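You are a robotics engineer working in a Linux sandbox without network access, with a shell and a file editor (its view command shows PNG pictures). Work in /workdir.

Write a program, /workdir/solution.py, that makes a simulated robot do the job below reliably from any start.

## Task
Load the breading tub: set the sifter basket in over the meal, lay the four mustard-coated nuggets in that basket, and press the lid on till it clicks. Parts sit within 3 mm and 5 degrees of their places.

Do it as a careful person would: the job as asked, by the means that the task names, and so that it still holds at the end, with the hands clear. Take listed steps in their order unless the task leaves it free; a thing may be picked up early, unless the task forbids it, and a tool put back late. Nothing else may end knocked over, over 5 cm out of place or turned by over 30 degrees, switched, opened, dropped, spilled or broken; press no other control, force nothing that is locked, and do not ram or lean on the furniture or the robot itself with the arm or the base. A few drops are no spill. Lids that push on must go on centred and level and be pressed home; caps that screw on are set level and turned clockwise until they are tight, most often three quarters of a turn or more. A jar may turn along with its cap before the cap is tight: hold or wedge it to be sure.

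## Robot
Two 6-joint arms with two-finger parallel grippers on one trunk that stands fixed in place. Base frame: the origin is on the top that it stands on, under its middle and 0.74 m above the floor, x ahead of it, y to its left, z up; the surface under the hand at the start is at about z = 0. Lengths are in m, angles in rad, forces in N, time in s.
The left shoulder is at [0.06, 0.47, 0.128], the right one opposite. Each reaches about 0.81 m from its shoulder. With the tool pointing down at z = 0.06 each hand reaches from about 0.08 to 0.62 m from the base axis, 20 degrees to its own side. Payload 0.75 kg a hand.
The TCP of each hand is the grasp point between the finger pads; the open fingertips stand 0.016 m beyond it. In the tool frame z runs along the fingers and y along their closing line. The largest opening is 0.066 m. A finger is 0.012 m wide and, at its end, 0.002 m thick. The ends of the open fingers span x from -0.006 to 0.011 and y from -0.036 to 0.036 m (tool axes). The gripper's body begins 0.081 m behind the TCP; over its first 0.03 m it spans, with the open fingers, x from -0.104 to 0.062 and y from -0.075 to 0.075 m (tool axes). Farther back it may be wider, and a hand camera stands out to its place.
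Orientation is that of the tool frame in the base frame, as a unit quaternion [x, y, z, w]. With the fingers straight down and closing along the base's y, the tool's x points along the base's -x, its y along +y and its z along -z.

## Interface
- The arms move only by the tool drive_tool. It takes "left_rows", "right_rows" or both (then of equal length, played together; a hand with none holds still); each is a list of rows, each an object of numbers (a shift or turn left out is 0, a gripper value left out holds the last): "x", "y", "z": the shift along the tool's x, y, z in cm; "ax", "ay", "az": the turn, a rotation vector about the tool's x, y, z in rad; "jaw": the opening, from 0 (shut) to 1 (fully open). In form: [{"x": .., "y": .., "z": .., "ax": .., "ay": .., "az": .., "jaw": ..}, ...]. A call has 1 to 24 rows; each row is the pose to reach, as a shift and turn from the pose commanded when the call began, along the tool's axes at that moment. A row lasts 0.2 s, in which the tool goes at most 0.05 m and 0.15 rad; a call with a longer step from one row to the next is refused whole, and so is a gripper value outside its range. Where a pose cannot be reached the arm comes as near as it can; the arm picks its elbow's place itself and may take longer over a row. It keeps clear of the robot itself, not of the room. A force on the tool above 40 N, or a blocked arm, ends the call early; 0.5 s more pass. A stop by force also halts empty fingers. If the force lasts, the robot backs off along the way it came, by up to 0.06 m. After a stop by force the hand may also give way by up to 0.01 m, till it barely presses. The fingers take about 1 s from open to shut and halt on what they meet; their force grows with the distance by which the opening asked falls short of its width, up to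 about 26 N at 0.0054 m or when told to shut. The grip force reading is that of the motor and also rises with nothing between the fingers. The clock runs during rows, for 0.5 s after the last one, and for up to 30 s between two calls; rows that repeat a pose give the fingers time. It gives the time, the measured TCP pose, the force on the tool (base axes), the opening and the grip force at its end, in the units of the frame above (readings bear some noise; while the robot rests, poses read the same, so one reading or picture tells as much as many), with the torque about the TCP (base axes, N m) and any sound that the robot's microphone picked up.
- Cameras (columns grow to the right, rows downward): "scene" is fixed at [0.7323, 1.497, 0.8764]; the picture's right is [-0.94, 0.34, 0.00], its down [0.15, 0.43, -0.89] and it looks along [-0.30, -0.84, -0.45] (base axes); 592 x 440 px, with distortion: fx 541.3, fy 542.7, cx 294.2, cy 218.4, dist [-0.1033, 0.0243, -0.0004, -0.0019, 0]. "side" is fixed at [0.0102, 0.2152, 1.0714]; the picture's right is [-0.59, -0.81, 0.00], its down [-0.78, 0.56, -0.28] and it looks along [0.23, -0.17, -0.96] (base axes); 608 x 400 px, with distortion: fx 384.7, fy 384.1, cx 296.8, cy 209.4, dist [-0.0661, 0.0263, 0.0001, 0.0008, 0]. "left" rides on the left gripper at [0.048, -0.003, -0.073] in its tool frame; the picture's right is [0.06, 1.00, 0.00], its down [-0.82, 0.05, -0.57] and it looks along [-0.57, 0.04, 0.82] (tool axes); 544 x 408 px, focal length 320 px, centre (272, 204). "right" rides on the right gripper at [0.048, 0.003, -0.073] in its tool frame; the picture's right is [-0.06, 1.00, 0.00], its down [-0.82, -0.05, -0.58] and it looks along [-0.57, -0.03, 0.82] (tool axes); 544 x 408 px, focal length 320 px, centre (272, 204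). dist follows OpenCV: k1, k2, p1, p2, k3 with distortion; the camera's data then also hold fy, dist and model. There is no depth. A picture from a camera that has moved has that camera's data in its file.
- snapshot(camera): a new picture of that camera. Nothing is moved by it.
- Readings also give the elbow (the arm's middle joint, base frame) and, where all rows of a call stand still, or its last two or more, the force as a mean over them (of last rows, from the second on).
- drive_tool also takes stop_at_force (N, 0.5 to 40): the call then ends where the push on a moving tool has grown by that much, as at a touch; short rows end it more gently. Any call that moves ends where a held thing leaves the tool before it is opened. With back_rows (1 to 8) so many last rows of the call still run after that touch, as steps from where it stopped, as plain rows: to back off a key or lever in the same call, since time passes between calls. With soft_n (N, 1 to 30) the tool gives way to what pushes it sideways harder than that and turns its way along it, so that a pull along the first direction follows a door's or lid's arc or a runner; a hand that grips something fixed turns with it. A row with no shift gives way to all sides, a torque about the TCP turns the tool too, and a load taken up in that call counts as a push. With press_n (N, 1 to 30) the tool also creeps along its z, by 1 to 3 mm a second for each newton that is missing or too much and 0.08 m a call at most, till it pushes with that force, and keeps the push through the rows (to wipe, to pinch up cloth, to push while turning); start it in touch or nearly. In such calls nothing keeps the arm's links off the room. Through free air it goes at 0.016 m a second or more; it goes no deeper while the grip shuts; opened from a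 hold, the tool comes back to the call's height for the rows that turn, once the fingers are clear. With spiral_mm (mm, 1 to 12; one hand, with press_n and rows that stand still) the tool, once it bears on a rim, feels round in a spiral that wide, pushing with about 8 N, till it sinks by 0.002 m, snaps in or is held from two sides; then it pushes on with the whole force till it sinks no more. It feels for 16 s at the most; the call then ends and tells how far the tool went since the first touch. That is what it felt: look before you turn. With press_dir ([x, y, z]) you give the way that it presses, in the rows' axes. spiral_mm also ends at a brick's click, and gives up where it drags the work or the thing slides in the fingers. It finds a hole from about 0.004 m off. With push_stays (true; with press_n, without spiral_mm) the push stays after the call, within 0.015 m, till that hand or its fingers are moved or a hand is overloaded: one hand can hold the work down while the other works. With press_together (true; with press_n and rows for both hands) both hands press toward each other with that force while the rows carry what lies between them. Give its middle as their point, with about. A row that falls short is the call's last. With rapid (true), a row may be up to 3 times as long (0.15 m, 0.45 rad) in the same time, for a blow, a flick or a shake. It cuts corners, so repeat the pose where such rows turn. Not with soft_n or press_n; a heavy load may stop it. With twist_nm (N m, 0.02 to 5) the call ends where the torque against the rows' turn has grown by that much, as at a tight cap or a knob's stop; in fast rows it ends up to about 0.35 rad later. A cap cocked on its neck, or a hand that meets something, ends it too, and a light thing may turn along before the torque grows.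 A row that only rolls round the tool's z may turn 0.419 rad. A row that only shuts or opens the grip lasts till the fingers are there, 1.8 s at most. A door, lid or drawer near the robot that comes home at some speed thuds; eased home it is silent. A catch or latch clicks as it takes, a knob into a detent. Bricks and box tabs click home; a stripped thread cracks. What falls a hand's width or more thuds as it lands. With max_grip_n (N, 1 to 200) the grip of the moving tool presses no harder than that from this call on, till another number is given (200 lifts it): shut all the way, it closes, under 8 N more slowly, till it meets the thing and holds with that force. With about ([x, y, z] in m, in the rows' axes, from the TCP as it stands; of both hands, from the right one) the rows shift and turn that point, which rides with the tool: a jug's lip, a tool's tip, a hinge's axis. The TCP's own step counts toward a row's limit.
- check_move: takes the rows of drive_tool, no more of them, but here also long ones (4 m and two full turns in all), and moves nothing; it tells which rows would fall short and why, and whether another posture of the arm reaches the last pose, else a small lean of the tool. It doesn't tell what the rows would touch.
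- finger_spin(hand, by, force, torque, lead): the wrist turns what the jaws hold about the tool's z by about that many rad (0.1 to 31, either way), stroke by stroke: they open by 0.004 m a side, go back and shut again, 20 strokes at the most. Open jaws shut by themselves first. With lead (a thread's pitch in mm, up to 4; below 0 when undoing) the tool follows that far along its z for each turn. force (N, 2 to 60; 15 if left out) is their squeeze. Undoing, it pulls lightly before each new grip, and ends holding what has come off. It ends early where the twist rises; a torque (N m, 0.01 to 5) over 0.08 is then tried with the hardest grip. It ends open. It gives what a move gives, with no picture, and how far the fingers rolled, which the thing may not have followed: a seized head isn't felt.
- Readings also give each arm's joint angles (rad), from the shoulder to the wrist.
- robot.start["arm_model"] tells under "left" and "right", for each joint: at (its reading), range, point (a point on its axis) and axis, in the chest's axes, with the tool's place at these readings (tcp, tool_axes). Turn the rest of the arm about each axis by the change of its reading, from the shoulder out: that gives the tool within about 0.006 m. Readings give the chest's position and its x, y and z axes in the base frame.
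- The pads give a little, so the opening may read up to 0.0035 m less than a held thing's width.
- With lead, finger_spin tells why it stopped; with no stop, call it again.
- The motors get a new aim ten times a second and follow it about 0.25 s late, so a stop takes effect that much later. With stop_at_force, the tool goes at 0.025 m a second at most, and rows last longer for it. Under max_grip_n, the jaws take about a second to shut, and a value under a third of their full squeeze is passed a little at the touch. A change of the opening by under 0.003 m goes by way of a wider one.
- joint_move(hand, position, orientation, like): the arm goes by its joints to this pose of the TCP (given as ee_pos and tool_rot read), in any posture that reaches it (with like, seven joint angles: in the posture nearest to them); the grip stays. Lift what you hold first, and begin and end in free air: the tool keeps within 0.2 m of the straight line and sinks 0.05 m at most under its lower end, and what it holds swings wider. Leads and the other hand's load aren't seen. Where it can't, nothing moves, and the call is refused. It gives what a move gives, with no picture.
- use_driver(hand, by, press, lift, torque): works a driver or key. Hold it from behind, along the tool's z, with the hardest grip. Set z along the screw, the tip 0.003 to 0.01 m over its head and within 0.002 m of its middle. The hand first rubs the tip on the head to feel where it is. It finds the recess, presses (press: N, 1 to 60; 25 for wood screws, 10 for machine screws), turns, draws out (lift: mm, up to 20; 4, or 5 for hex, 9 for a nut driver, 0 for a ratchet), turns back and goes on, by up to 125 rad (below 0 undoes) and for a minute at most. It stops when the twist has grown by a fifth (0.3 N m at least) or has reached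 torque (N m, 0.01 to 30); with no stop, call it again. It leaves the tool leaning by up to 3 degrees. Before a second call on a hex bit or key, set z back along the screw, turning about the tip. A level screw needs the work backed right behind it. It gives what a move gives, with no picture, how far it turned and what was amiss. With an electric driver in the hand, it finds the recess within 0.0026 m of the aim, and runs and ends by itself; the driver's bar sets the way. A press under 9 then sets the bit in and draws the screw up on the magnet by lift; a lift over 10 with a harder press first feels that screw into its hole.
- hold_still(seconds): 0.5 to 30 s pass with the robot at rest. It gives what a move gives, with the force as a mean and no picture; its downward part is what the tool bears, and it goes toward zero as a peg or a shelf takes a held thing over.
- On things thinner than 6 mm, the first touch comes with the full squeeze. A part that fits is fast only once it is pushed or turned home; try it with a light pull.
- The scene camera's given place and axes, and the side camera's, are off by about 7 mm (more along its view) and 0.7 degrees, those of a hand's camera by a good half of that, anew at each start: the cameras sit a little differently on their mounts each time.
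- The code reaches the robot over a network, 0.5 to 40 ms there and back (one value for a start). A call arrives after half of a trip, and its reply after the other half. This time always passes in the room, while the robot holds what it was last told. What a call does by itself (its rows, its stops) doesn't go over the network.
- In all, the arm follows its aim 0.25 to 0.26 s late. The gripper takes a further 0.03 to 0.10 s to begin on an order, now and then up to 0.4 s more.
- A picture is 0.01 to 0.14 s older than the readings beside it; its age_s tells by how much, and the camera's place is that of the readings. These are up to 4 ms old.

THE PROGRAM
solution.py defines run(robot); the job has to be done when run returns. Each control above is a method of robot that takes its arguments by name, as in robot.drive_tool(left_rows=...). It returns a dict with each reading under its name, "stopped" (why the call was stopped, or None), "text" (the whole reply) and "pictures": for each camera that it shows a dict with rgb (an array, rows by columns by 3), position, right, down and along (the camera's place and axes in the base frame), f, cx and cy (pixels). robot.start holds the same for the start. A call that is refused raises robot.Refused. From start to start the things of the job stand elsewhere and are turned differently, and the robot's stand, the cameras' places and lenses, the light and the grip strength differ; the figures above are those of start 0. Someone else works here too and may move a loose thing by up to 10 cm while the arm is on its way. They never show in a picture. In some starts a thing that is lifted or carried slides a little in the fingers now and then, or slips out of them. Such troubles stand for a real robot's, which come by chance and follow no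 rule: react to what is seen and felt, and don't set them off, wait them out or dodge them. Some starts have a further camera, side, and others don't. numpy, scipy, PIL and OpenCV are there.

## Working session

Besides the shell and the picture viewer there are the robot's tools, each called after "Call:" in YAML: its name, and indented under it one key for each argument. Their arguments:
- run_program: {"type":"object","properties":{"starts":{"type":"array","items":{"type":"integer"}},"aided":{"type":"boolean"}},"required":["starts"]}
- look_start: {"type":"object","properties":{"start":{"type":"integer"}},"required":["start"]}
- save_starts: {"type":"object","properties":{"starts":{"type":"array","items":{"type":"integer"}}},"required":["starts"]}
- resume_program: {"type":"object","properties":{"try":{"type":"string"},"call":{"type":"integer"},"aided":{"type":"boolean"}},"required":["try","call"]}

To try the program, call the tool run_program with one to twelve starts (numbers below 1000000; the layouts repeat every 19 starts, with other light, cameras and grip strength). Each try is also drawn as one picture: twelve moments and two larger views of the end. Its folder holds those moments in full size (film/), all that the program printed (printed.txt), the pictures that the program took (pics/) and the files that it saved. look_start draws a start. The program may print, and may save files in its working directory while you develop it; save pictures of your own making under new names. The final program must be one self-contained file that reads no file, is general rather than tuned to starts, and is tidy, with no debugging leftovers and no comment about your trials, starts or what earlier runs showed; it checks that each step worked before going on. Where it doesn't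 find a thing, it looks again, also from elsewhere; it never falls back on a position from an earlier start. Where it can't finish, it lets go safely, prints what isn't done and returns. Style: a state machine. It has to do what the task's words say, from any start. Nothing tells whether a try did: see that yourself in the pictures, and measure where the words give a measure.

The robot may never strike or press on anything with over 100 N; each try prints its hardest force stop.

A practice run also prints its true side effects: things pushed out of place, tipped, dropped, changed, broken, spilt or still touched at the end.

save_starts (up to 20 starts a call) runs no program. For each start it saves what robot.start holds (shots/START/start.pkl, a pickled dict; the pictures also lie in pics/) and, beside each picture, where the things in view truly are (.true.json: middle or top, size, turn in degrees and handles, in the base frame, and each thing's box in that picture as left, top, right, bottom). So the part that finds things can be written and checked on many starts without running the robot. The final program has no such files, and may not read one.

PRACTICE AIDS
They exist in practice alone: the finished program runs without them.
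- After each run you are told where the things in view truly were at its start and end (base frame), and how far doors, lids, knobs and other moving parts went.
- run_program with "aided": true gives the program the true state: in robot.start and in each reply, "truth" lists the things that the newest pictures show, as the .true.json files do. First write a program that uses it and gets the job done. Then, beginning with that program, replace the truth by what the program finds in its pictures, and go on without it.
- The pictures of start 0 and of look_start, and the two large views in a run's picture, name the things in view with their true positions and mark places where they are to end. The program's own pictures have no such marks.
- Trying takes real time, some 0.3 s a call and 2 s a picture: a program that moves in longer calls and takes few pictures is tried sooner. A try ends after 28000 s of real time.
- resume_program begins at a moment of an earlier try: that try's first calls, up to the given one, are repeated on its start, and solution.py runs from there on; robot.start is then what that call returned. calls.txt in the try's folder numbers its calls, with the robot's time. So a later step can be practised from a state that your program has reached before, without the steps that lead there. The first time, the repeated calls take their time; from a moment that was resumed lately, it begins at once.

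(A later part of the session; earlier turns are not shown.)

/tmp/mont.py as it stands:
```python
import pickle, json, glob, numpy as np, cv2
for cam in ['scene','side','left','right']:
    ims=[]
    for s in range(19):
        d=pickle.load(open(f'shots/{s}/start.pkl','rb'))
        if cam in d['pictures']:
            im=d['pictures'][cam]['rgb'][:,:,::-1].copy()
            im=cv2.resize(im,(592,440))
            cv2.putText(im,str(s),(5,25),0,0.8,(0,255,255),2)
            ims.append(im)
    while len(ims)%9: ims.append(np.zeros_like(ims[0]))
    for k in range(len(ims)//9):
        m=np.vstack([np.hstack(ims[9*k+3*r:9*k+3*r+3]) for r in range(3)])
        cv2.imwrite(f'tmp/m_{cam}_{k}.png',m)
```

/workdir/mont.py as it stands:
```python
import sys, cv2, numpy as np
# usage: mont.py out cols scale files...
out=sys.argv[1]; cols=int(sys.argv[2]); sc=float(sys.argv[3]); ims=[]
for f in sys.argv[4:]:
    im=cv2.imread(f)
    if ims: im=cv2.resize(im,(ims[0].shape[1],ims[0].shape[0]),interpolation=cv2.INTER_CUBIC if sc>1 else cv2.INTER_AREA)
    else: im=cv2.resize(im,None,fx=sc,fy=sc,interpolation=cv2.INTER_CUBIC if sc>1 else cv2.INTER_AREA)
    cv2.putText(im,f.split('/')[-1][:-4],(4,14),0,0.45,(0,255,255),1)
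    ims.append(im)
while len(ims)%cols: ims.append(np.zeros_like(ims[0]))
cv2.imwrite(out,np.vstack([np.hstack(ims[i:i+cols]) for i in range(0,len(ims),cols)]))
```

```bash
cd /workdir; ls; ls src dev runs; wc -l src/*.py dev/*.py; cat src/00_head.py src/10_geom.py src/20_arm.py
```

```text
dev
mont.py
pics
runs
shots
solution.py
src
start0
tmp
dev:
base.py
cal.py
cal_bl.py
cal_f.py
cal_tub.py
cal_tub2.py
e1.py
e2.py
kin.py
lib.py
t1.py
v1.py

runs:
002_start0
003_start0
004_start0
004_start14
004_start6
005_start4

src:
00_head.py
10_geom.py
20_arm.py
30_vision.py
   16 src/00_head.py
   64 src/10_geom.py
  187 src/20_arm.py
  251 src/30_vision.py
   54 dev/base.py
   99 dev/cal.py
   13 dev/cal_bl.py
   17 dev/cal_f.py
   13 dev/cal_tub.py
   26 dev/cal_tub2.py
   30 dev/e1.py
   37 dev/e2.py
   17 dev/kin.py
   20 dev/lib.py
   22 dev/t1.py
   15 dev/v1.py
  881 total
"""Load the breading tub: basket in, four nuggets in the basket, lid pressed on.

The arms' readings lie some millimetres and degrees off the truth, so all fine work is
measured in the hand cameras, relative to the fingers or to the tub. One hand carries a round
part while the other hand's camera watches it go in.
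"""
import itertools
from dataclasses import dataclass, field

import cv2
import numpy as np
from scipy import ndimage
from scipy.spatial.transform import Rotation

UP = np.array([0.0, 0.0, 1.0])


class Setback(Exception):
    """A step went wrong in a way that calls for a fresh look and another try."""


# ---------------------------------------------------------------- geometry

def turn(vector):
    return Rotation.from_rotvec(vector).as_matrix()


def turn_vector(matrix):
    return Rotation.from_matrix(matrix).as_rotvec()


def norm(vector):
    return float(np.linalg.norm(vector))


def unit(vector):
    return np.asarray(vector, float) / max(norm(vector), 1e-12)


def wrap(angle):
    return (angle + np.pi) % (2 * np.pi) - np.pi


def level(angle):
    """The horizontal unit vector with this compass angle."""
    return np.array([np.cos(angle), np.sin(angle), 0.0])


def bearing(vector):
    return float(np.arctan2(vector[1], vector[0]))


def at_height(point, z):
    return np.array([point[0], point[1], z])


def apart(a, b):
    """Horizontal distance."""
    return norm(np.asarray(a)[:2] - np.asarray(b)[:2])


def angle_between(a, b):
    return float(np.arctan2(norm(np.cross(a, b)), np.dot(a, b)))


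def aligning(a, b):
    """The least rotation that takes direction a to direction b."""
    return turn(unit(np.cross(a, b)) * angle_between(a, b))


def tool_frame(heading, lean=(0.0, 0.0)):
    """Tool axes with the camera looking toward heading; lean swings the fingers that way (rad)."""
    return turn([lean[1], -lean[0], 0.0]) @ turn(UP * heading) @ np.diag([-1.0, 1.0, -1.0])


def heading_and_lean(frame):
    swing = aligning(-UP, frame[:, 2])
    vector = turn_vector(swing)
    return bearing(-(swing.T @ frame)[:, 0]), np.array([-vector[1], vector[0]])


# ---------------------------------------------------------------- arms

JOINTS = [0, 1, 3, 4, 5, 6]           # the moving ones among an arm's seven readings
FLANGE = np.array([[0.0, 0.0, 1.0], [0.0, 1.0, 0.0], [-1.0, 0.0, 0.0]])
OPENING = 0.066


class Arm:
    """One arm. Its joints stick within a band round their aim, so each is aimed past its goal."""

    def __init__(self, rig, name):
        self.rig, self.name = rig, name
        model = rig.robot.start["arm_model"][name]
        points = np.array(model["point"])
        self.shoulder = points[1] + rig.robot.start["chest position"]
        self.side = np.sign(model["axis"][0][2])
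        self.upper = norm(points[3] - points[1])
        self.fore = norm(points[5] - points[3])
        self.hand = norm(model["tcp"] - points[5])
        rise = np.arctan2((points[3] - points[1])[2],
                          (points[3] - points[1]) @ level(self.side * model["at"][0]))
        self.crook = np.pi / 2 - model["at"][1] - rise
        self.limits = np.array(model["range"])[JOINTS] + [0.06, -0.06]
        self.limits[4, 0] = 0.2       # stay off the wrist's singular pose
        self.learnt = np.zeros((2, 6))
        self.aim = self.joints - self.band(self.joints).mean(0)
        self.mount = np.zeros(3)      # the camera's offset from its given place, in its own axes

    def reading(self, key):
        return np.array(self.rig.reply[f"{self.name}_{key}"], float)

    @property
    def position(self):
        return self.reading("ee_pos")

    @property
    def frame(self):
        return Rotation.from_quat(self.reading("tool_rot")).as_matrix()

    @property
    def joints(self):
        return self.reading("joint angles")[JOINTS]

    @property
    def width(self):
        return float(self.reading("width"))

    def azimuth(self, point):
        return bearing(point - self.shoulder)

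    def forward(self, q):
        rise = np.pi / 2 - self.crook - q[1]
        slope = np.pi / 2 - q[1] - q[2]
        out = level(self.side * q[0])
        wrist = (self.shoulder + self.upper * (np.cos(rise) * out + np.sin(rise) * UP)
                 + self.fore * (np.cos(slope) * out + np.sin(slope) * UP))
        frame = (Rotation.from_euler("ZY", [self.side * q[0], -slope]) * Rotation.from_euler(
            "XYX", [self.side * q[3], q[4], self.side * q[5]])).as_matrix() @ FLANGE
        return wrist + self.hand * frame[:, 2], frame

    def inverse(self, position, frame, spare=0.004):
        """Joint angles for a pose, or None if it isn't in reach with this much to spare."""
        span = position - self.hand * frame[:, 2] - self.shoulder
        length = norm(span)
        if not 0.1 + spare < length < self.upper + self.fore - spare:
            return None
        lift = np.arccos((self.upper**2 + length**2 - self.fore**2) / (2 * self.upper * length))
        inner = np.arccos((self.upper**2 + self.fore**2 - length**2) / (2 * self.upper * self.fore))
        rise = np.arctan2(span[2], norm(span[:2])) + lift
        slope = rise + inner - np.pi
        forearm = Rotation.from_euler("ZY", [bearing(span), -slope]).as_matrix()
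        a, b, c = Rotation.from_matrix(forearm.T @ frame @ FLANGE.T).as_euler("XYX")
        q = np.array([self.side * bearing(span), np.pi / 2 - self.crook - rise,
                      rise - slope + self.crook, self.side * a, b, self.side * c])
        inside = np.all(q > self.limits[:, 0] + 5 * spare) and np.all(q < self.limits[:, 1] - 5 * spare)
        return q if inside and abs(a) < 1.7 else None

    def reaches(self, position, frame, spare=0.012):
        return self.inverse(position, frame, spare) is not None

    def band(self, q):
        """How far each joint rests from its aim after rising (row 0) and after falling (row 1)."""
        elbow = self.upper * np.sin(q[1] + self.crook)
        hand = self.hand * np.sin(q[1] + q[2] + q[4])
        rising = [-5, 2 + 25 * elbow, 2, -3, -4 + 35 * hand, -6]
        falling = [5, 18 + 80 * elbow + 30 * hand, 20 + 60 * hand, 3, 70 * hand, 6]
        return np.array([rising, falling]) / 1000 + self.learnt

    def drive(self, aims, jaw=None, **options):
        """Run one row for each set of joint aims; returns why it was stopped, if it was."""
        start, axes = self.forward(self.aim)
        rows = []
        for aim in aims:
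            position, frame = self.forward(aim)
            values = [*(axes.T @ (position - start) * 100), *turn_vector(axes.T @ frame)]
            rows.append(dict(zip(("x", "y", "z", "ax", "ay", "az"), map(float, values))))
            if jaw is not None:
                rows[-1]["jaw"] = float(np.clip(jaw / OPENING, 0, 1))
        stopped = self.rig.call("drive_tool", **{f"{self.name}_rows": rows}, **options)["stopped"]
        self.aim = aims[-1]
        if stopped:
            self.aim = self.joints - self.band(self.joints).mean(0)
        return stopped

    def route(self, position, frame, speed):
        """Joint angles along a straight line, eased at both ends; the wrist rolls the free way."""
        ends = []
        for point, axes in ((self.position, self.frame), (position, frame)):
            heading, lean = heading_and_lean(axes)
            wrist = point - self.hand * axes[:, 2]
            ends.append(np.r_[point, self.azimuth(wrist) + wrap(heading - self.azimuth(wrist)), lean])
        change = ends[1] - ends[0]
        count = 1 + int(np.ceil(max(norm(change[:3]) / (speed * 0.2), norm(change[3:]) / 0.1)))
        steps = np.minimum(np.minimum(np.arange(1, count + 2), np.arange(count + 1, 0, -1)), 2.0)
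        path = []
        for share in np.cumsum(steps) / steps.sum():
            way = ends[0] + share * change
            path.append(self.inverse(way[:3], tool_frame(way[3], way[4:]), 0.002))
        if path[-1] is None:
            raise Setback(f"the {self.name} hand can't reach {np.round(position, 3)}")
        return [q for q in path if q is not None]

    def follow(self, path, jaw=None, learn=True, **options):
        """Lead the joints along a path, each aimed beyond it by its friction."""
        for first in range(0, len(path), 10):
            before = self.joints
            q, aim, aims, way = before, self.aim, [], np.zeros(6)
            for goal in path[first:first + 10]:
                moves = np.abs(goal - q) > 0.0008
                way = np.where(moves, np.sign(goal - q), way)
                band = self.band(goal)
                ahead = np.where(moves, goal - np.where(way > 0, band[0], band[1]), aim)
                (p0, r0), (p1, r1) = self.forward(aim), self.forward(ahead)
                parts = int(np.ceil(max(norm(p1 - p0) / 0.045, norm(turn_vector(r0.T @ r1)) / 0.135, 0.1)))
                aims += [aim + (ahead - aim) * (i + 1) / parts for i in range(parts)]
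                q, aim = np.where(moves, goal, q), ahead
            for i in range(0, len(aims), 24):
                stopped = self.drive(aims[i:i + 24], jaw, **options)
                if stopped:
                    return stopped
            if learn:
                miss = np.clip(self.joints - q, -0.012, 0.012)
                self.learnt[0] += np.where(way > 0, 0.8 * miss, 0)
                self.learnt[1] += np.where(way < 0, 0.8 * miss, 0)
        return None

    def move(self, position, frame=None, speed=0.16, jaw=None, within=None):
        """Go straight through free air; with within, correct until the reading is that near."""
        frame = self.frame if frame is None else frame
        for _ in range(5 if within else 1):
            stopped = self.follow(self.route(position, frame, speed), jaw)
            miss = self.position - position
            if stopped or norm(miss) > 0.03:
                raise Setback(f"the {self.name} hand was stopped ({stopped or 'fell short'})")
            if within and norm(miss * [1, 1, 0.5]) < within:
                break

    def grip(self, opening, **options):
        self.drive([self.aim] * 3, opening, **options)

    def reset_aim(self):
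        """In free air, after a stop: give the arm an absolute aim, so that it is known again."""
        position, frame = self.forward(self.aim)
        self.rig.call("joint_move", hand=self.name, position=position.tolist(),
                      orientation=Rotation.from_matrix(frame).as_quat().tolist(),
                      like=np.insert(self.aim, 2, 0.0).tolist())


class Rig:
    """The robot with its newest readings."""

    def __init__(self, robot):
        self.robot, self.reply = robot, robot.start
        self.left, self.right = Arm(self, "left"), Arm(self, "right")
        self.arms = (self.left, self.right)

    def call(self, control, **arguments):
        try:
            self.reply = getattr(self.robot, control)(**arguments)
        except self.robot.Refused as refusal:
            raise Setback(f"{control} was refused: {refusal}") from refusal
        return self.reply

    def other(self, arm):
        return self.right if arm is self.left else self.left
```

```bash
cd /workdir; cat src/30_vision.py; cat dev/lib.py; cat dev/v1.py; cat dev/t1.py
```

```text
# ---------------------------------------------------------------- pictures

TIP_CORNERS = np.array([[0.0055, -1, 0.0143], [-0.0050, -1, 0.0143],
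                        [0.0055, 1, 0.0143], [-0.0050, 1, 0.0143]])   # y in half openings


class Picture:
    """A hand camera's picture, placed where the arm's readings say that it was taken."""

    def __init__(self, shot, mount=np.zeros(3), tcp=None, frame=None):
        self.rgb = np.ascontiguousarray(shot["rgb"])
        self.axes = Rotation.from_matrix([shot["right"], shot["down"], shot["along"]]).as_matrix()
        self.eye = shot["position"] + mount @ self.axes
        self.focal, self.middle = shot["f"], np.array([shot["cx"], shot["cy"]]) - 0.5
        self.tcp, self.frame = tcp, frame
        red, green, blue = np.log(self.rgb.astype(np.float32) + 12).transpose(2, 0, 1)
        light = (red + green + blue) / 3
        self.maps = {"light": light, "white": np.minimum(red, blue), "red": red - green,
                     "grey": blue - red, "pink": red - 1.5 * green + 0.5 * blue + 0.25 * light}
        dark = cv2.GaussianBlur(self.rgb, (0, 0), 0.7).max(2) < 62
        self.dark = cv2.morphologyEx(dark.astype(np.uint8), cv2.MORPH_OPEN, np.ones((5, 5)))
        labels, _ = ndimage.label(self.dark)
        border = np.r_[labels[150:, 0], labels[150:, -1], labels[-1]]
        robot = np.isin(labels, border[border > 0]).astype(np.uint8)
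        self.clear = 1 - cv2.dilate(robot, np.ones((7, 7)))
        self.clear[:3], self.clear[-3:], self.clear[:, :3], self.clear[:, -3:] = 0, 0, 0, 0

    def project(self, points):
        seen = (points - self.eye) @ self.axes.T
        return seen[..., :2] / np.maximum(seen[..., 2:], 1e-3) * self.focal + self.middle

    def slopes(self, points, normals):
        """Pixels by which each point's image moves along its normal for a shift of the point."""
        seen = (points - self.eye) @ self.axes.T
        depth = -(normals * seen[:, :2]).sum(1) / seen[:, 2]
        return np.c_[normals, depth] * (self.focal / seen[:, 2:]) @ self.axes

    def on_plane(self, pixels, z):
        rays = np.insert((np.asarray(pixels, float) - self.middle) / self.focal, 2, 1.0, axis=-1) @ self.axes
        return self.eye + rays * (z - self.eye[2]) / np.minimum(rays[..., 2:], -1e-3)

    @staticmethod
    def sample(image, pixels):
        flat = np.clip(pixels, -9, 9999).astype(np.float32).reshape(len(pixels), -1, 2)
        values = cv2.remap(image, flat, None, cv2.INTER_LINEAR, borderMode=cv2.BORDER_REPLICATE)
        return values.reshape(pixels.shape[:-1] + image.shape[2:])

    def shows(self, pixels):
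        return self.sample(self.clear, pixels) > 0

    def plan_view(self, centre, half, cell):
        """A level grid round centre: its points and their pixels."""
        steps = np.arange(-half, half + cell / 2, cell)
        grid = centre + np.stack([*np.meshgrid(steps, steps), np.zeros((len(steps),) * 2)], -1)
        return grid, self.project(grid)


def camera_offset(picture, opening):
    """How far the camera sits off its given place, from the corners of the open fingertips."""
    labels, _ = ndimage.label(picture.dark)
    seen = []
    for sign, patch in ((1, labels[200:260, :120]), (-1, labels[200:260, -120:])):
        if not patch.any():
            return None
        rows, columns = np.nonzero(labels[:215] == np.bincount(patch[patch > 0]).argmax())
        for score in (0.6 * sign * columns - rows, sign * columns + 0.1 * rows):
            seen.append([columns[score.argmax()], rows[score.argmax()]])
    corners = picture.tcp + TIP_CORNERS * [1, opening / 2, 1] @ picture.frame.T
    shift = np.zeros(3)
    for _ in range(4):
        miss = (seen - picture.project(corners + shift)).ravel()
        slopes = picture.slopes(np.repeat(corners + shift, 2, 0), np.tile(np.eye(2), (4, 1)))
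        shift += np.linalg.lstsq(slopes, miss, rcond=None)[0]
    return -picture.axes @ shift if np.abs(miss).max() < 5 and norm(shift) < 0.02 else None


# ---------------------------------------------------------------- round parts

@dataclass(frozen=True)
class Ring:
    """A circular edge of a part: the named map falls (sign 1) or rises on the way outward."""
    radius: float
    height: float
    map: str
    sign: int = 1
    side: str = "all"        # or "far" or "near": the stretch on which it is an edge
    fine: bool = False       # used only once the fit is close
    under: tuple = ()        # radius and height of an opening that it is seen through
    rounding: float = 0.0


@dataclass(frozen=True)
class Shape:
    name: str
    rings: tuple
    radius: float
    height: float
    grip_height: float = 0.0
    knob: float = 0.0        # the knob's diameter
    seat: float = 0.0        # height of its foot in the loaded tub


@dataclass
class Pose:
    """A round part: the middle of its foot and its axis; score is the share of edges found."""
    foot: np.ndarray
    axis: np.ndarray = field(default_factory=UP.copy)
    score: float = 0.0
    count: int = 0

    def up(self, height):
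        return self.foot + height * self.axis

    @property
    def tilt(self):
        return angle_between(self.axis, UP)


RIM_Z, RIM_INNER, RIM_OUTER = 0.092, 0.0875, 0.0905
RIM = (Ring(0.0907, RIM_Z, "grey"), Ring(0.0874, RIM_Z, "grey", -1, fine=True))
TUB = Shape("tub", (Ring(0.0755, 0.0225, "pink"), *RIM), RIM_OUTER, RIM_Z)
GRID = tuple(Ring(0.0288 + 0.0094 * i + edge, 0.004, "white", sign, fine=True, under=(0.0775, 0.028))
             for i in range(5) for edge, sign in ((0.0, 1), (0.005, -1)))
BASKET = Shape("basket", (Ring(0.0825, 0.028, "white"), Ring(0.0787, 0.028, "white", -1, "far", True), *GRID),
               0.0825, 0.048, grip_height=0.042, knob=0.023, seat=0.037)
LID = Shape("lid", (Ring(0.0955, 0.011, "red", side="far", rounding=0.002),
                    Ring(0.0975, 0.0, "red", side="near")),
            0.0975, 0.04, grip_height=0.034, knob=0.036, seat=0.083)


def ring_edges(picture, pose, ring, reach, hidden=None):
    """Search across a ring. Returns its points in the part's axes, their normals in the picture,
    the edge pixels, and which of them are real edges."""
    angles = np.linspace(0, 2 * np.pi, 120 if ring.radius > 0.072 else 45, endpoint=False)
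    outward = np.c_[np.cos(angles), np.sin(angles), 0 * angles]
    local = outward * ring.radius + UP * ring.height
    swing = aligning(UP, pose.axis)
    to_eye = (picture.eye - pose.foot) @ swing - local
    facing = (to_eye * outward).sum(1) > 0
    keep = {"all": facing | True, "near": facing, "far": ~facing}[ring.side]
    if ring.under:
        passing = local + to_eye * (ring.under[1] - ring.height) / np.maximum(to_eye[:, 2:], 1e-4)
        keep &= np.hypot(passing[:, 0], passing[:, 1]) < ring.under[0]
    tangents = np.cross(UP, outward)
    across = np.cross(tangents, to_eye)
    across /= np.linalg.norm(across, axis=1, keepdims=True)
    local = local + across * ring.rounding * np.sign(to_eye[:, 2:])
    points = pose.foot + local @ swing.T
    pixels = picture.project(points)
    keep &= picture.shows(pixels) & ((points - picture.eye) @ picture.axes[2] > 0.02)
    if hidden is not None:
        keep &= ~hidden(points)
    if not keep.any():
        return np.zeros((0, 3)), np.zeros((0, 2)), np.zeros((0, 2)), np.zeros(0, bool)
    local, points, pixels = local[keep], points[keep], pixels[keep]
    along = picture.project(points + 1e-4 * tangents[keep] @ swing.T) - pixels
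    along /= np.linalg.norm(along, axis=1, keepdims=True)
    normals = along[:, ::-1] * [1, -1]
    normals *= np.sign((picture.slopes(points, normals) * (outward[keep] @ swing.T)).sum(1))[:, None]
    steps = np.arange(-reach - 1, reach + 1.1, 0.5)
    comb = (pixels[:, None, None] + steps[:, None, None] * normals[:, None, None]
            + np.arange(-2, 3)[:, None] * along[:, None, None])
    profile = picture.sample(picture.maps[ring.map], comb).mean(2)
    fall = ndimage.gaussian_filter1d(ring.sign * (profile[:, :-2] - profile[:, 2:]), 1.0, axis=1)
    best = fall[:, 1:-1].argmax(1) + 1
    before, peak, after = (fall[np.arange(len(best)), best + i] for i in (-1, 0, 1))
    offset = steps[best + 1] + 0.25 * (before - after) / np.minimum(before - 2 * peak + after, -1e-6)
    real = (peak >= before) & (peak >= after) & (peak > 0.012)
    return local, normals, pixels + offset[:, None] * normals, real


def fit_rings(picture, rings, guess, reaches, slack=(0.1, 0.03, 0.15), hidden=None):
    """Fit a round part to its edges; slack is how far it may lie from guess: aside, up, tilted."""
    pose = Pose(guess.foot.copy(), guess.axis.copy())
    stiffness = 1 / np.array(slack)[[0, 0, 1, 2, 2]] ** 2
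    for reach in reaches:
        used = [ring for ring in rings if reach <= 2.5 or not ring.fine]
        found = [ring_edges(picture, pose, ring, reach, hidden) for ring in used]
        local, normals, edges, real = (np.concatenate(part) for part in zip(*found))
        if real.sum() < 15:
            return Pose(pose.foot, pose.axis)
        for scale in np.maximum(reach / np.array([2, 3, 4, 6, 8]), 0.35):
            arms = local @ aligning(UP, pose.axis).T
            miss = ((edges - picture.project(pose.foot + arms)) * normals).sum(1)
            slopes = picture.slopes(pose.foot + arms, normals)
            jacobian = np.c_[slopes, np.cross(arms, slopes)[:, :2]]
            weights = real / (1 + (miss / scale) ** 2) ** 1.5
            back = np.r_[guess.foot - pose.foot, np.cross(pose.axis, guess.axis)[:2]]
            step = np.linalg.solve(jacobian.T * weights @ jacobian + np.diag(stiffness),
                                   jacobian.T @ (weights * miss) + stiffness * back)
            pose.foot, pose.axis = pose.foot + step[:3], turn([*step[3:], 0]) @ pose.axis
    main = np.concatenate([np.full(len(part[3]), not ring.fine) for ring, part in zip(used, found)])
    pose.count = int((real & (np.abs(miss) < 0.9) & main).sum())
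    pose.score = pose.count / max(main.sum(), 1)
    return pose


def ring_candidates(picture, ring, centre, half):
    """Places near centre where the picture, seen from above, has an edge like this ring."""
    cell = 0.003
    grid, pixels = picture.plan_view(centre + UP * ring.height, half + ring.radius + 0.02, cell)
    shown = ndimage.binary_erosion(picture.shows(pixels), iterations=2)
    image = cv2.GaussianBlur(picture.sample(picture.maps[ring.map], pixels), (0, 0), 1.2)
    rows, columns = np.gradient(image)
    size = np.hypot(rows, columns) + 0.012
    steps = np.arange(-40, 41) * cell
    x, y = np.meshgrid(steps, steps)
    distance = np.hypot(x, y) + 1e-9
    kernel = np.exp(-((distance - ring.radius) / 0.005) ** 2)
    kernel /= -ring.sign * kernel.sum() * distance
    votes = sum(cv2.filter2D((slope * shown / size).astype(np.float32), -1, kernel * part,
                             borderType=cv2.BORDER_CONSTANT) for slope, part in ((columns, x), (rows, y)))
    votes[np.linalg.norm(grid[..., :2] - centre[:2], axis=-1) > half] = 0
    peaks = (votes == ndimage.maximum_filter(votes, 7)) & (votes > 0.07)
    return [at_height(point, centre[2]) for point in grid[peaks][np.argsort(-votes[peaks])][:3]]


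def looks_like(picture, shape, pose):
    """Whether the colour inside the fitted outline suits the part."""
    points = pose.up(shape.rings[0].height) + np.array(
        [level(a) * r for a in np.linspace(0, 6.2, 40) for r in (0.03, 0.045, 0.06)]) @ aligning(UP, pose.axis).T
    pixels = picture.project(points)
    pixels = pixels[picture.shows(pixels)]
    if len(pixels) < 25:
        return False
    colours = np.log(picture.sample(picture.rgb, pixels) + 12.0)
    if shape is BASKET:
        brightest = colours[np.argsort(-colours[:, 2])[:len(colours) // 5]]
        return np.ptp(np.median(brightest, 0)) < 0.3 and colours[:, 2].std() > 0.1
    red, green, blue = np.median(colours, 0)
    return red - green > 0.6 if shape is LID else 0.05 < red - green < 0.5 and green - blue < 0.4


def find_round(picture, shape, near, half=0.05):
    """The best fit of a shape within half of a pose, or None."""
    best = None
    starts = [near.foot] + ring_candidates(picture, shape.rings[0], near.foot, half + 0.02)
    for foot in starts:
        guess = Pose(foot, near.axis)
        lead = [ring for ring in shape.rings if ring.map == shape.rings[0].map]
        pose = fit_rings(picture, lead, guess, (14, 10), (0.1, 0.015, 0.03))
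        pose = fit_rings(picture, lead, pose, (7, 5), (0.1, 0.03, 0.1))
        pose = fit_rings(picture, shape.rings, pose, (5, 3.5, 2, 1.5))
        if (pose.score > 0.55 and pose.count > 40 and pose.tilt < 0.6 and -0.04 < pose.foot[2] < 0.2
                and looks_like(picture, shape, pose) and (best is None or pose.count > best.count)):
            best = pose
            if best.score > 0.85:
                break
    return best

import glob, pickle, json, numpy as np, cv2, time
np.set_printoptions(precision=1,suppress=True,linewidth=170)
exec(''.join(open(f).read() for f in sorted(glob.glob('/workdir/src/*.py'))))
def startpic(d,h,mount=np.zeros(3)):
    return Picture(d['pictures'][h],mount,np.array(d[h+'_ee_pos']),Rotation.from_quat(d[h+'_tool_rot']).as_matrix())
def overlay(pic,items,s=1):
    im=cv2.resize(pic.rgb[:,:,::-1].copy(),None,fx=s,fy=s,interpolation=cv2.INTER_CUBIC)
    for rings,pose in items:
        for rg in rings:
            if rg.under: continue
            l,n,e,real=ring_edges(pic,pose,rg,1.5)
            if not len(l): continue
            u=pic.project(pose.foot+l@aligning(UP,pose.axis).T)
            for a,b,r in zip(u,e,real): cv2.circle(im,tuple(((a+.5)*s-.5).round().astype(int)),0 if s==1 else 1,(255,0,0) if r and norm(a-b)<.9 else (0,0,255),-1)
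    return im
def sheet(ims,cols,out='/workdir/tmp/a.png'):
    ims=list(ims)
    while len(ims)%cols: ims.append(np.zeros_like(ims[0]))
    cv2.imwrite(out,np.vstack([np.hstack(ims[i:i+cols]) for i in range(0,len(ims),cols)]))
NAMES={'tub':'breading tub','basket':'sifter basket','lid':'breading tub lid'}
exec(open('/workdir/dev/lib.py').read())
M={}
for s in range(19):
    d=pickle.load(open(f'/workdir/shots/{s}/start.pkl','rb'))
    M[s]={h:camera_offset(startpic(d,h),d[h+'_width']) for h in('left','right')}
print(np.mean([m['left'] for m in M.values()],0)*1000,np.std([m['left'] for m in M.values()],0)*1000,np.mean([m['right'] for m in M.values()],0)*1000)
for s in (0,6,14):
    for name,cam,r,last in pickle.load(open(f'/workdir/runs/004_start{s}/log.pkl','rb')):
        shape={'bas':BASKET,'lid':LID,'tub':TUB}[name[:3]]
        t=[t for t in r['truth'] if t['name']==NAMES[shape.name]][0]; c=at_height(t['centre'],t['foot_top_z'][0])
        pic=Picture(r['pictures'][cam],M[s][cam]); t0=time.time()
        x=find_round(pic,shape,Pose(c+[.03,.03,0]),.08); tcp=np.array(last[cam+'_ee_pos'])
        if x is None: print(s,name,'NONE'); continue
        print(s,name,'%.2f %d'%(x.score,x.count),np.degrees(np.cross(UP,x.axis))[:2],(c+aligning(x.axis,UP)@(tcp-x.foot)-tcp)*1000,end=' |' if name[-1] in '024' else '\n')
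print(time.time()-t0)
def run(robot):
    np.set_printoptions(precision=1,suppress=True,linewidth=160)
    rig=Rig(robot); n=[0]
    oc=rig.call
    def cc(*a,**k): n[0]+=1; return oc(*a,**k)
    rig.call=cc
    for a in rig.arms:
        print((a.forward(a.joints)[0]-a.position)*1000, (a.inverse(a.position,a.frame)-a.joints)*1000)
        a.reset_aim()
    rig.right.move(np.array([.3,-.4,.25]),tool_frame(.3))
    a=rig.left; rng=np.random.default_rng(1)
    for p,l in (([.3,.2,.16],0),([.305,-.096,.16],.45),([.35,-.11,.16],.6)):
        p=np.array(p); az=a.azimuth(p); R=tool_frame(az,l*level(az)[:2])
        a.move(p,R); print('big',(a.position-p)*1000)
        for k in range(8):
            q=p+rng.normal(size=3)*(.006 if k<4 else .002); n[0]=0; out=[]
            for it in range(3):
                a.move(q,R,speed=.05); out.append((a.position-q)*1000)
            print(*out,np.degrees(turn_vector(a.frame@R.T)))
        for dz in (-.01,-.02,-.04,0):
            a.move(p+UP*dz,R,speed=.04); print('dz',dz,(a.position-p-UP*dz)*1000)
        print(a.learnt*1000)
```

View /workdir/runs/005_start4/film.png

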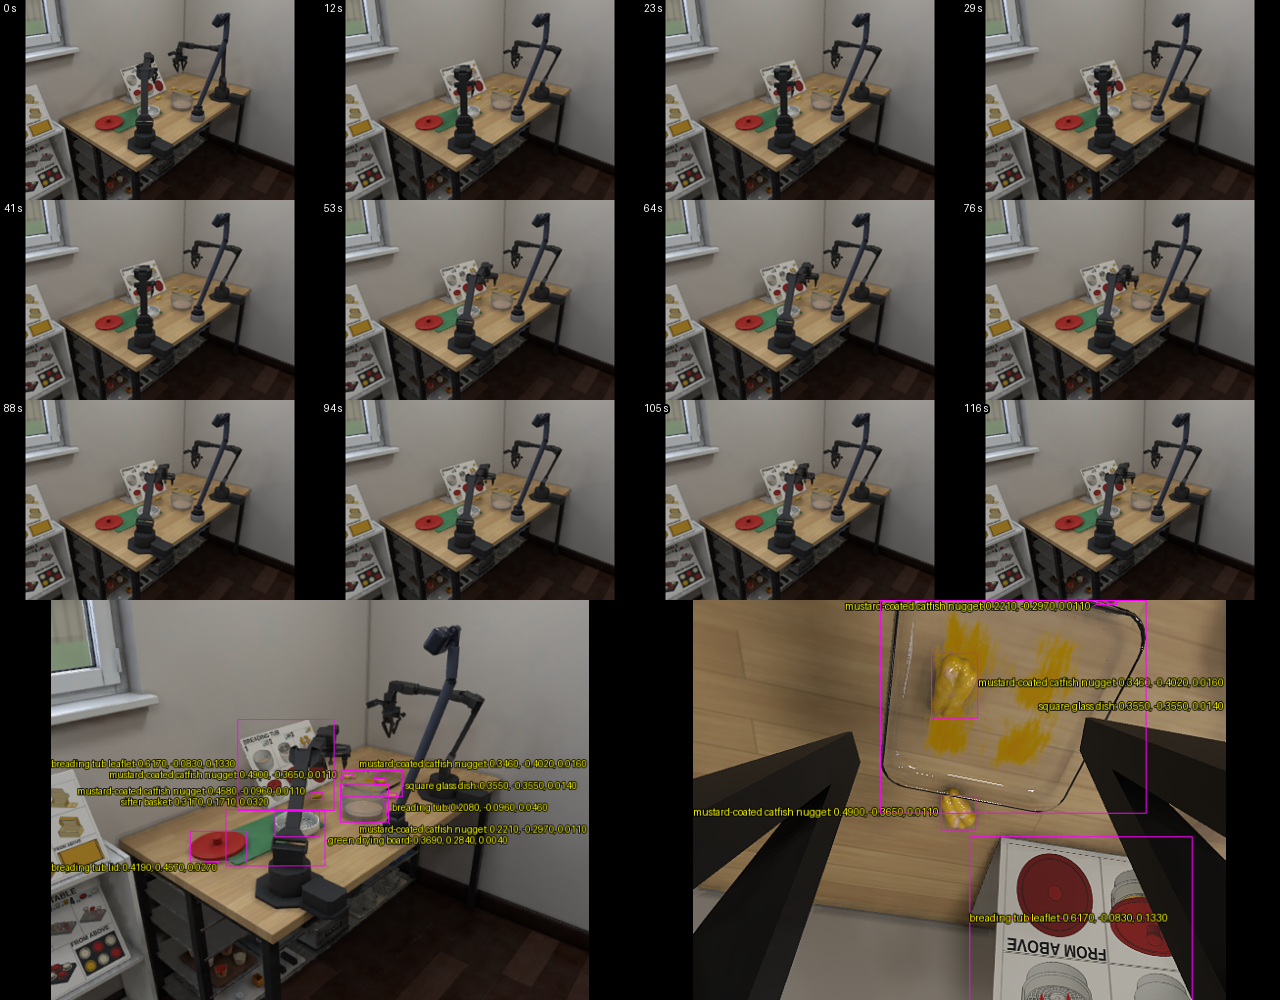

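```bash
cd /workdir; python mont.py tmp/a.png 2 1 start0/pics/000_scene.png start0/pics/000_side.png start0/pics/000_left.png start0/pics/000_right.png; cat dev/e2.py; cat dev/base.py; cat start0/pics/000_scene.true.json 2>/dev/null | head -80; ls start0/pics
```

```text
def run(robot):
    b=Rb(robot); b.quiet=True
    T=robot.start
    tub=np.array(thing(T,'breading tub')['centre']); bas=np.array(thing(T,'sifter basket')['centre']); lid=np.array(thing(T,'breading tub lid')['centre'])
    rng=np.random.default_rng(int(tub[0]*1000))
    park={'left':[0.3,0.45,0.28],'right':[0.3,-0.45,0.28]}
    for h in SH: b.jm(h,park[h],toolR(0))
    def reach(h,p,R):
        return np.linalg.norm(p-0.2*R[:,2]-SH[h])
    for h in SH:
        sg=1 if h=='left' else -1
        n=0
        while n<16:
            p=np.array([rng.uniform(.16,.42),sg*rng.uniform(-.1,.5),rng.uniform(.15,.24)])
            R=toolR(az(h,p)+rng.uniform(-1,1),rng.uniform(0,.55),az(h,p))
            if not .3<reach(h,p,R)<.58: continue
            n+=1
            b.go(h,p,R)
            for k in range(2):
                d=rng.normal(size=3); d*=0.02/np.linalg.norm(d)
                b.go(h,p+d,R@Rot.from_rotvec(rng.normal(size=3)*.03).as_matrix(),nmin=3)
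        b.go(h,park[h],toolR(0))
    CAM=np.array([.048,0,-.073])
    def view(h,c,head,lean,dist,name,pix=0.28):
        R=toolR(head,lean); a=0.6-pix
        d=R@np.array([-np.sin(a),0,np.cos(a)])
        p=c-d*dist-R@CAM
        if reach(h,p,R)>.595 or p[2]<c[2]+0.035: print('skip',name); return
        q=b.cmd[h][0].copy(); q[2]=max(q[2],p[2],.15); b.go(h,q); q2=p.copy(); q2[2]=q[2]; b.go(h,q2,R); b.go(h,p,R)
        b.snap(h,name)
    V=[(0,0,.27),(0,0,.17),(.5,.3,.2),(-.5,.5,.22),(0,.7,.25),(0,-.25,.25)]
    for i,(dh,l,d) in enumerate(V): view('left',bas,az('left',bas)+dh,l,d,f'bas{i}')
    for i,(dh,l,d) in enumerate([(0,0,.3),(0,0,.17),(-.8,.3,.22),(.8,.5,.22)]): view('left',lid,az('left',lid)+dh,l,d,f'lid{i}')
    b.go('left',park['left'],toolR(0))
    V=[(0,0,.3),(0,-.2,.25),(.4,.3,.28),(-.3,.5,.28),(0,.7,.3),(0,.3,.22)]
    for i,(dh,l,d) in enumerate(V): view('right',tub+[0,0,.03],az('right',tub)+dh,l,d,f'tub{i}')
    b.save()
import numpy as np, pickle, cv2
from scipy.spatial.transform import Rotation as Rot
np.set_printoptions(precision=4, suppress=True, linewidth=160)
DOWN = np.diag([-1., 1., -1.])
def rz(a): return Rot.from_euler('z', a).as_matrix()
def toolR(head, lean=0., lean_dir=None):
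    """camera looks toward heading; fingers lean toward lean_dir"""
    if lean_dir is None: lean_dir=head
    ax=np.array([np.sin(lean_dir),-np.cos(lean_dir),0])
    return Rot.from_rotvec(ax*lean).as_matrix() @ rz(head) @ DOWN
SH={'left':np.array([.06,.47,.128]),'right':np.array([.06,-.47,.128])}
def az(h,p): return np.arctan2(p[1]-SH[h][1],p[0]-SH[h][0])
class Rb:
    def __init__(s, robot):
        s.r = robot; s.last = robot.start; s.log=[]; s.calls=[]; s.quiet=False
        s.cmd={h:s.pose(h) for h in SH}
    def pose(s, h):
        return np.array(s.last[h+'_ee_pos']), Rot.from_quat(s.last[h+'_tool_rot']).as_matrix()
    def path(s, h, poses, jaw=None, **kw):
        p0,R0=s.cmd[h]; rows=[]
        for p,R in poses:
            d = R0.T @ (np.array(p) - p0); w = Rot.from_matrix(R0.T @ R).as_rotvec()
            r=dict(zip(['x','y','z','ax','ay','az'], map(float, list(d*100)+list(w))))
            if jaw is not None: r['jaw']=float(jaw)
            rows.append(r)
        s.last = s.r.drive_tool(**{h+'_rows': rows}, **kw)
        s.cmd[h]=(np.array(poses[-1][0],float),poses[-1][1])
        if s.last['stopped']: 
            print('STOP',s.last['stopped']); s.cmd[h]=s.pose(h)
        s.calls.append((h,s.cmd[h],{k:v for k,v in s.last.items() if k not in('pictures',)}))
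        return s.last
    def go(s, h, p, R=None, jaw=None, step=0.04, nmin=1, **kw):
        p0, R0 = s.cmd[h]; p=np.array(p,float)
        if R is None: R=R0
        w = Rot.from_matrix(R0.T @ R).as_rotvec()
        n = int(max(nmin, np.ceil(np.linalg.norm(p-p0)/step), np.ceil(np.linalg.norm(w)/0.13)))
        poses=[(p0+(p-p0)*i/n, R0@Rot.from_rotvec(w*i/n).as_matrix()) for i in range(1,n+1)]
        while poses:
            s.path(h,poses[:24],jaw,**kw); poses=poses[24:]
            if s.last['stopped']: break
        p1,R1=s.pose(h)
        if not s.quiet: print(h, p, 'err', np.round((p1-p)*1000,1), np.round(np.degrees(Rot.from_matrix(R1@R.T).as_rotvec()),1), s.last[h+'_wrist_force'], s.last[h+'_width'])
        return s.last
    def jm(s,h,p,R):
        s.last=s.r.joint_move(hand=h,position=[float(x) for x in p],orientation=[float(x) for x in Rot.from_matrix(R).as_quat()])
        s.cmd[h]=(np.array(p,float),R)
    def snap(s, cam, name):
        r = s.r.snapshot(camera=cam)
        s.log.append((name, cam, r, {k:v for k,v in s.last.items() if k!='pictures'}))
        cv2.imwrite(f'x_{name}.png', r['pictures'][cam]['rgb'][:,:,::-1])
        return r
    def save(s):
        pickle.dump(s.log, open('log.pkl','wb')); pickle.dump(s.calls, open('calls.pkl','wb'))
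def thing(r,name): return [t for t in r['truth'] if t['name']==name][0]
000_left.json
000_left.png
000_right.json
000_right.png
000_scene.json
000_scene.png
000_side.json
000_side.png
```

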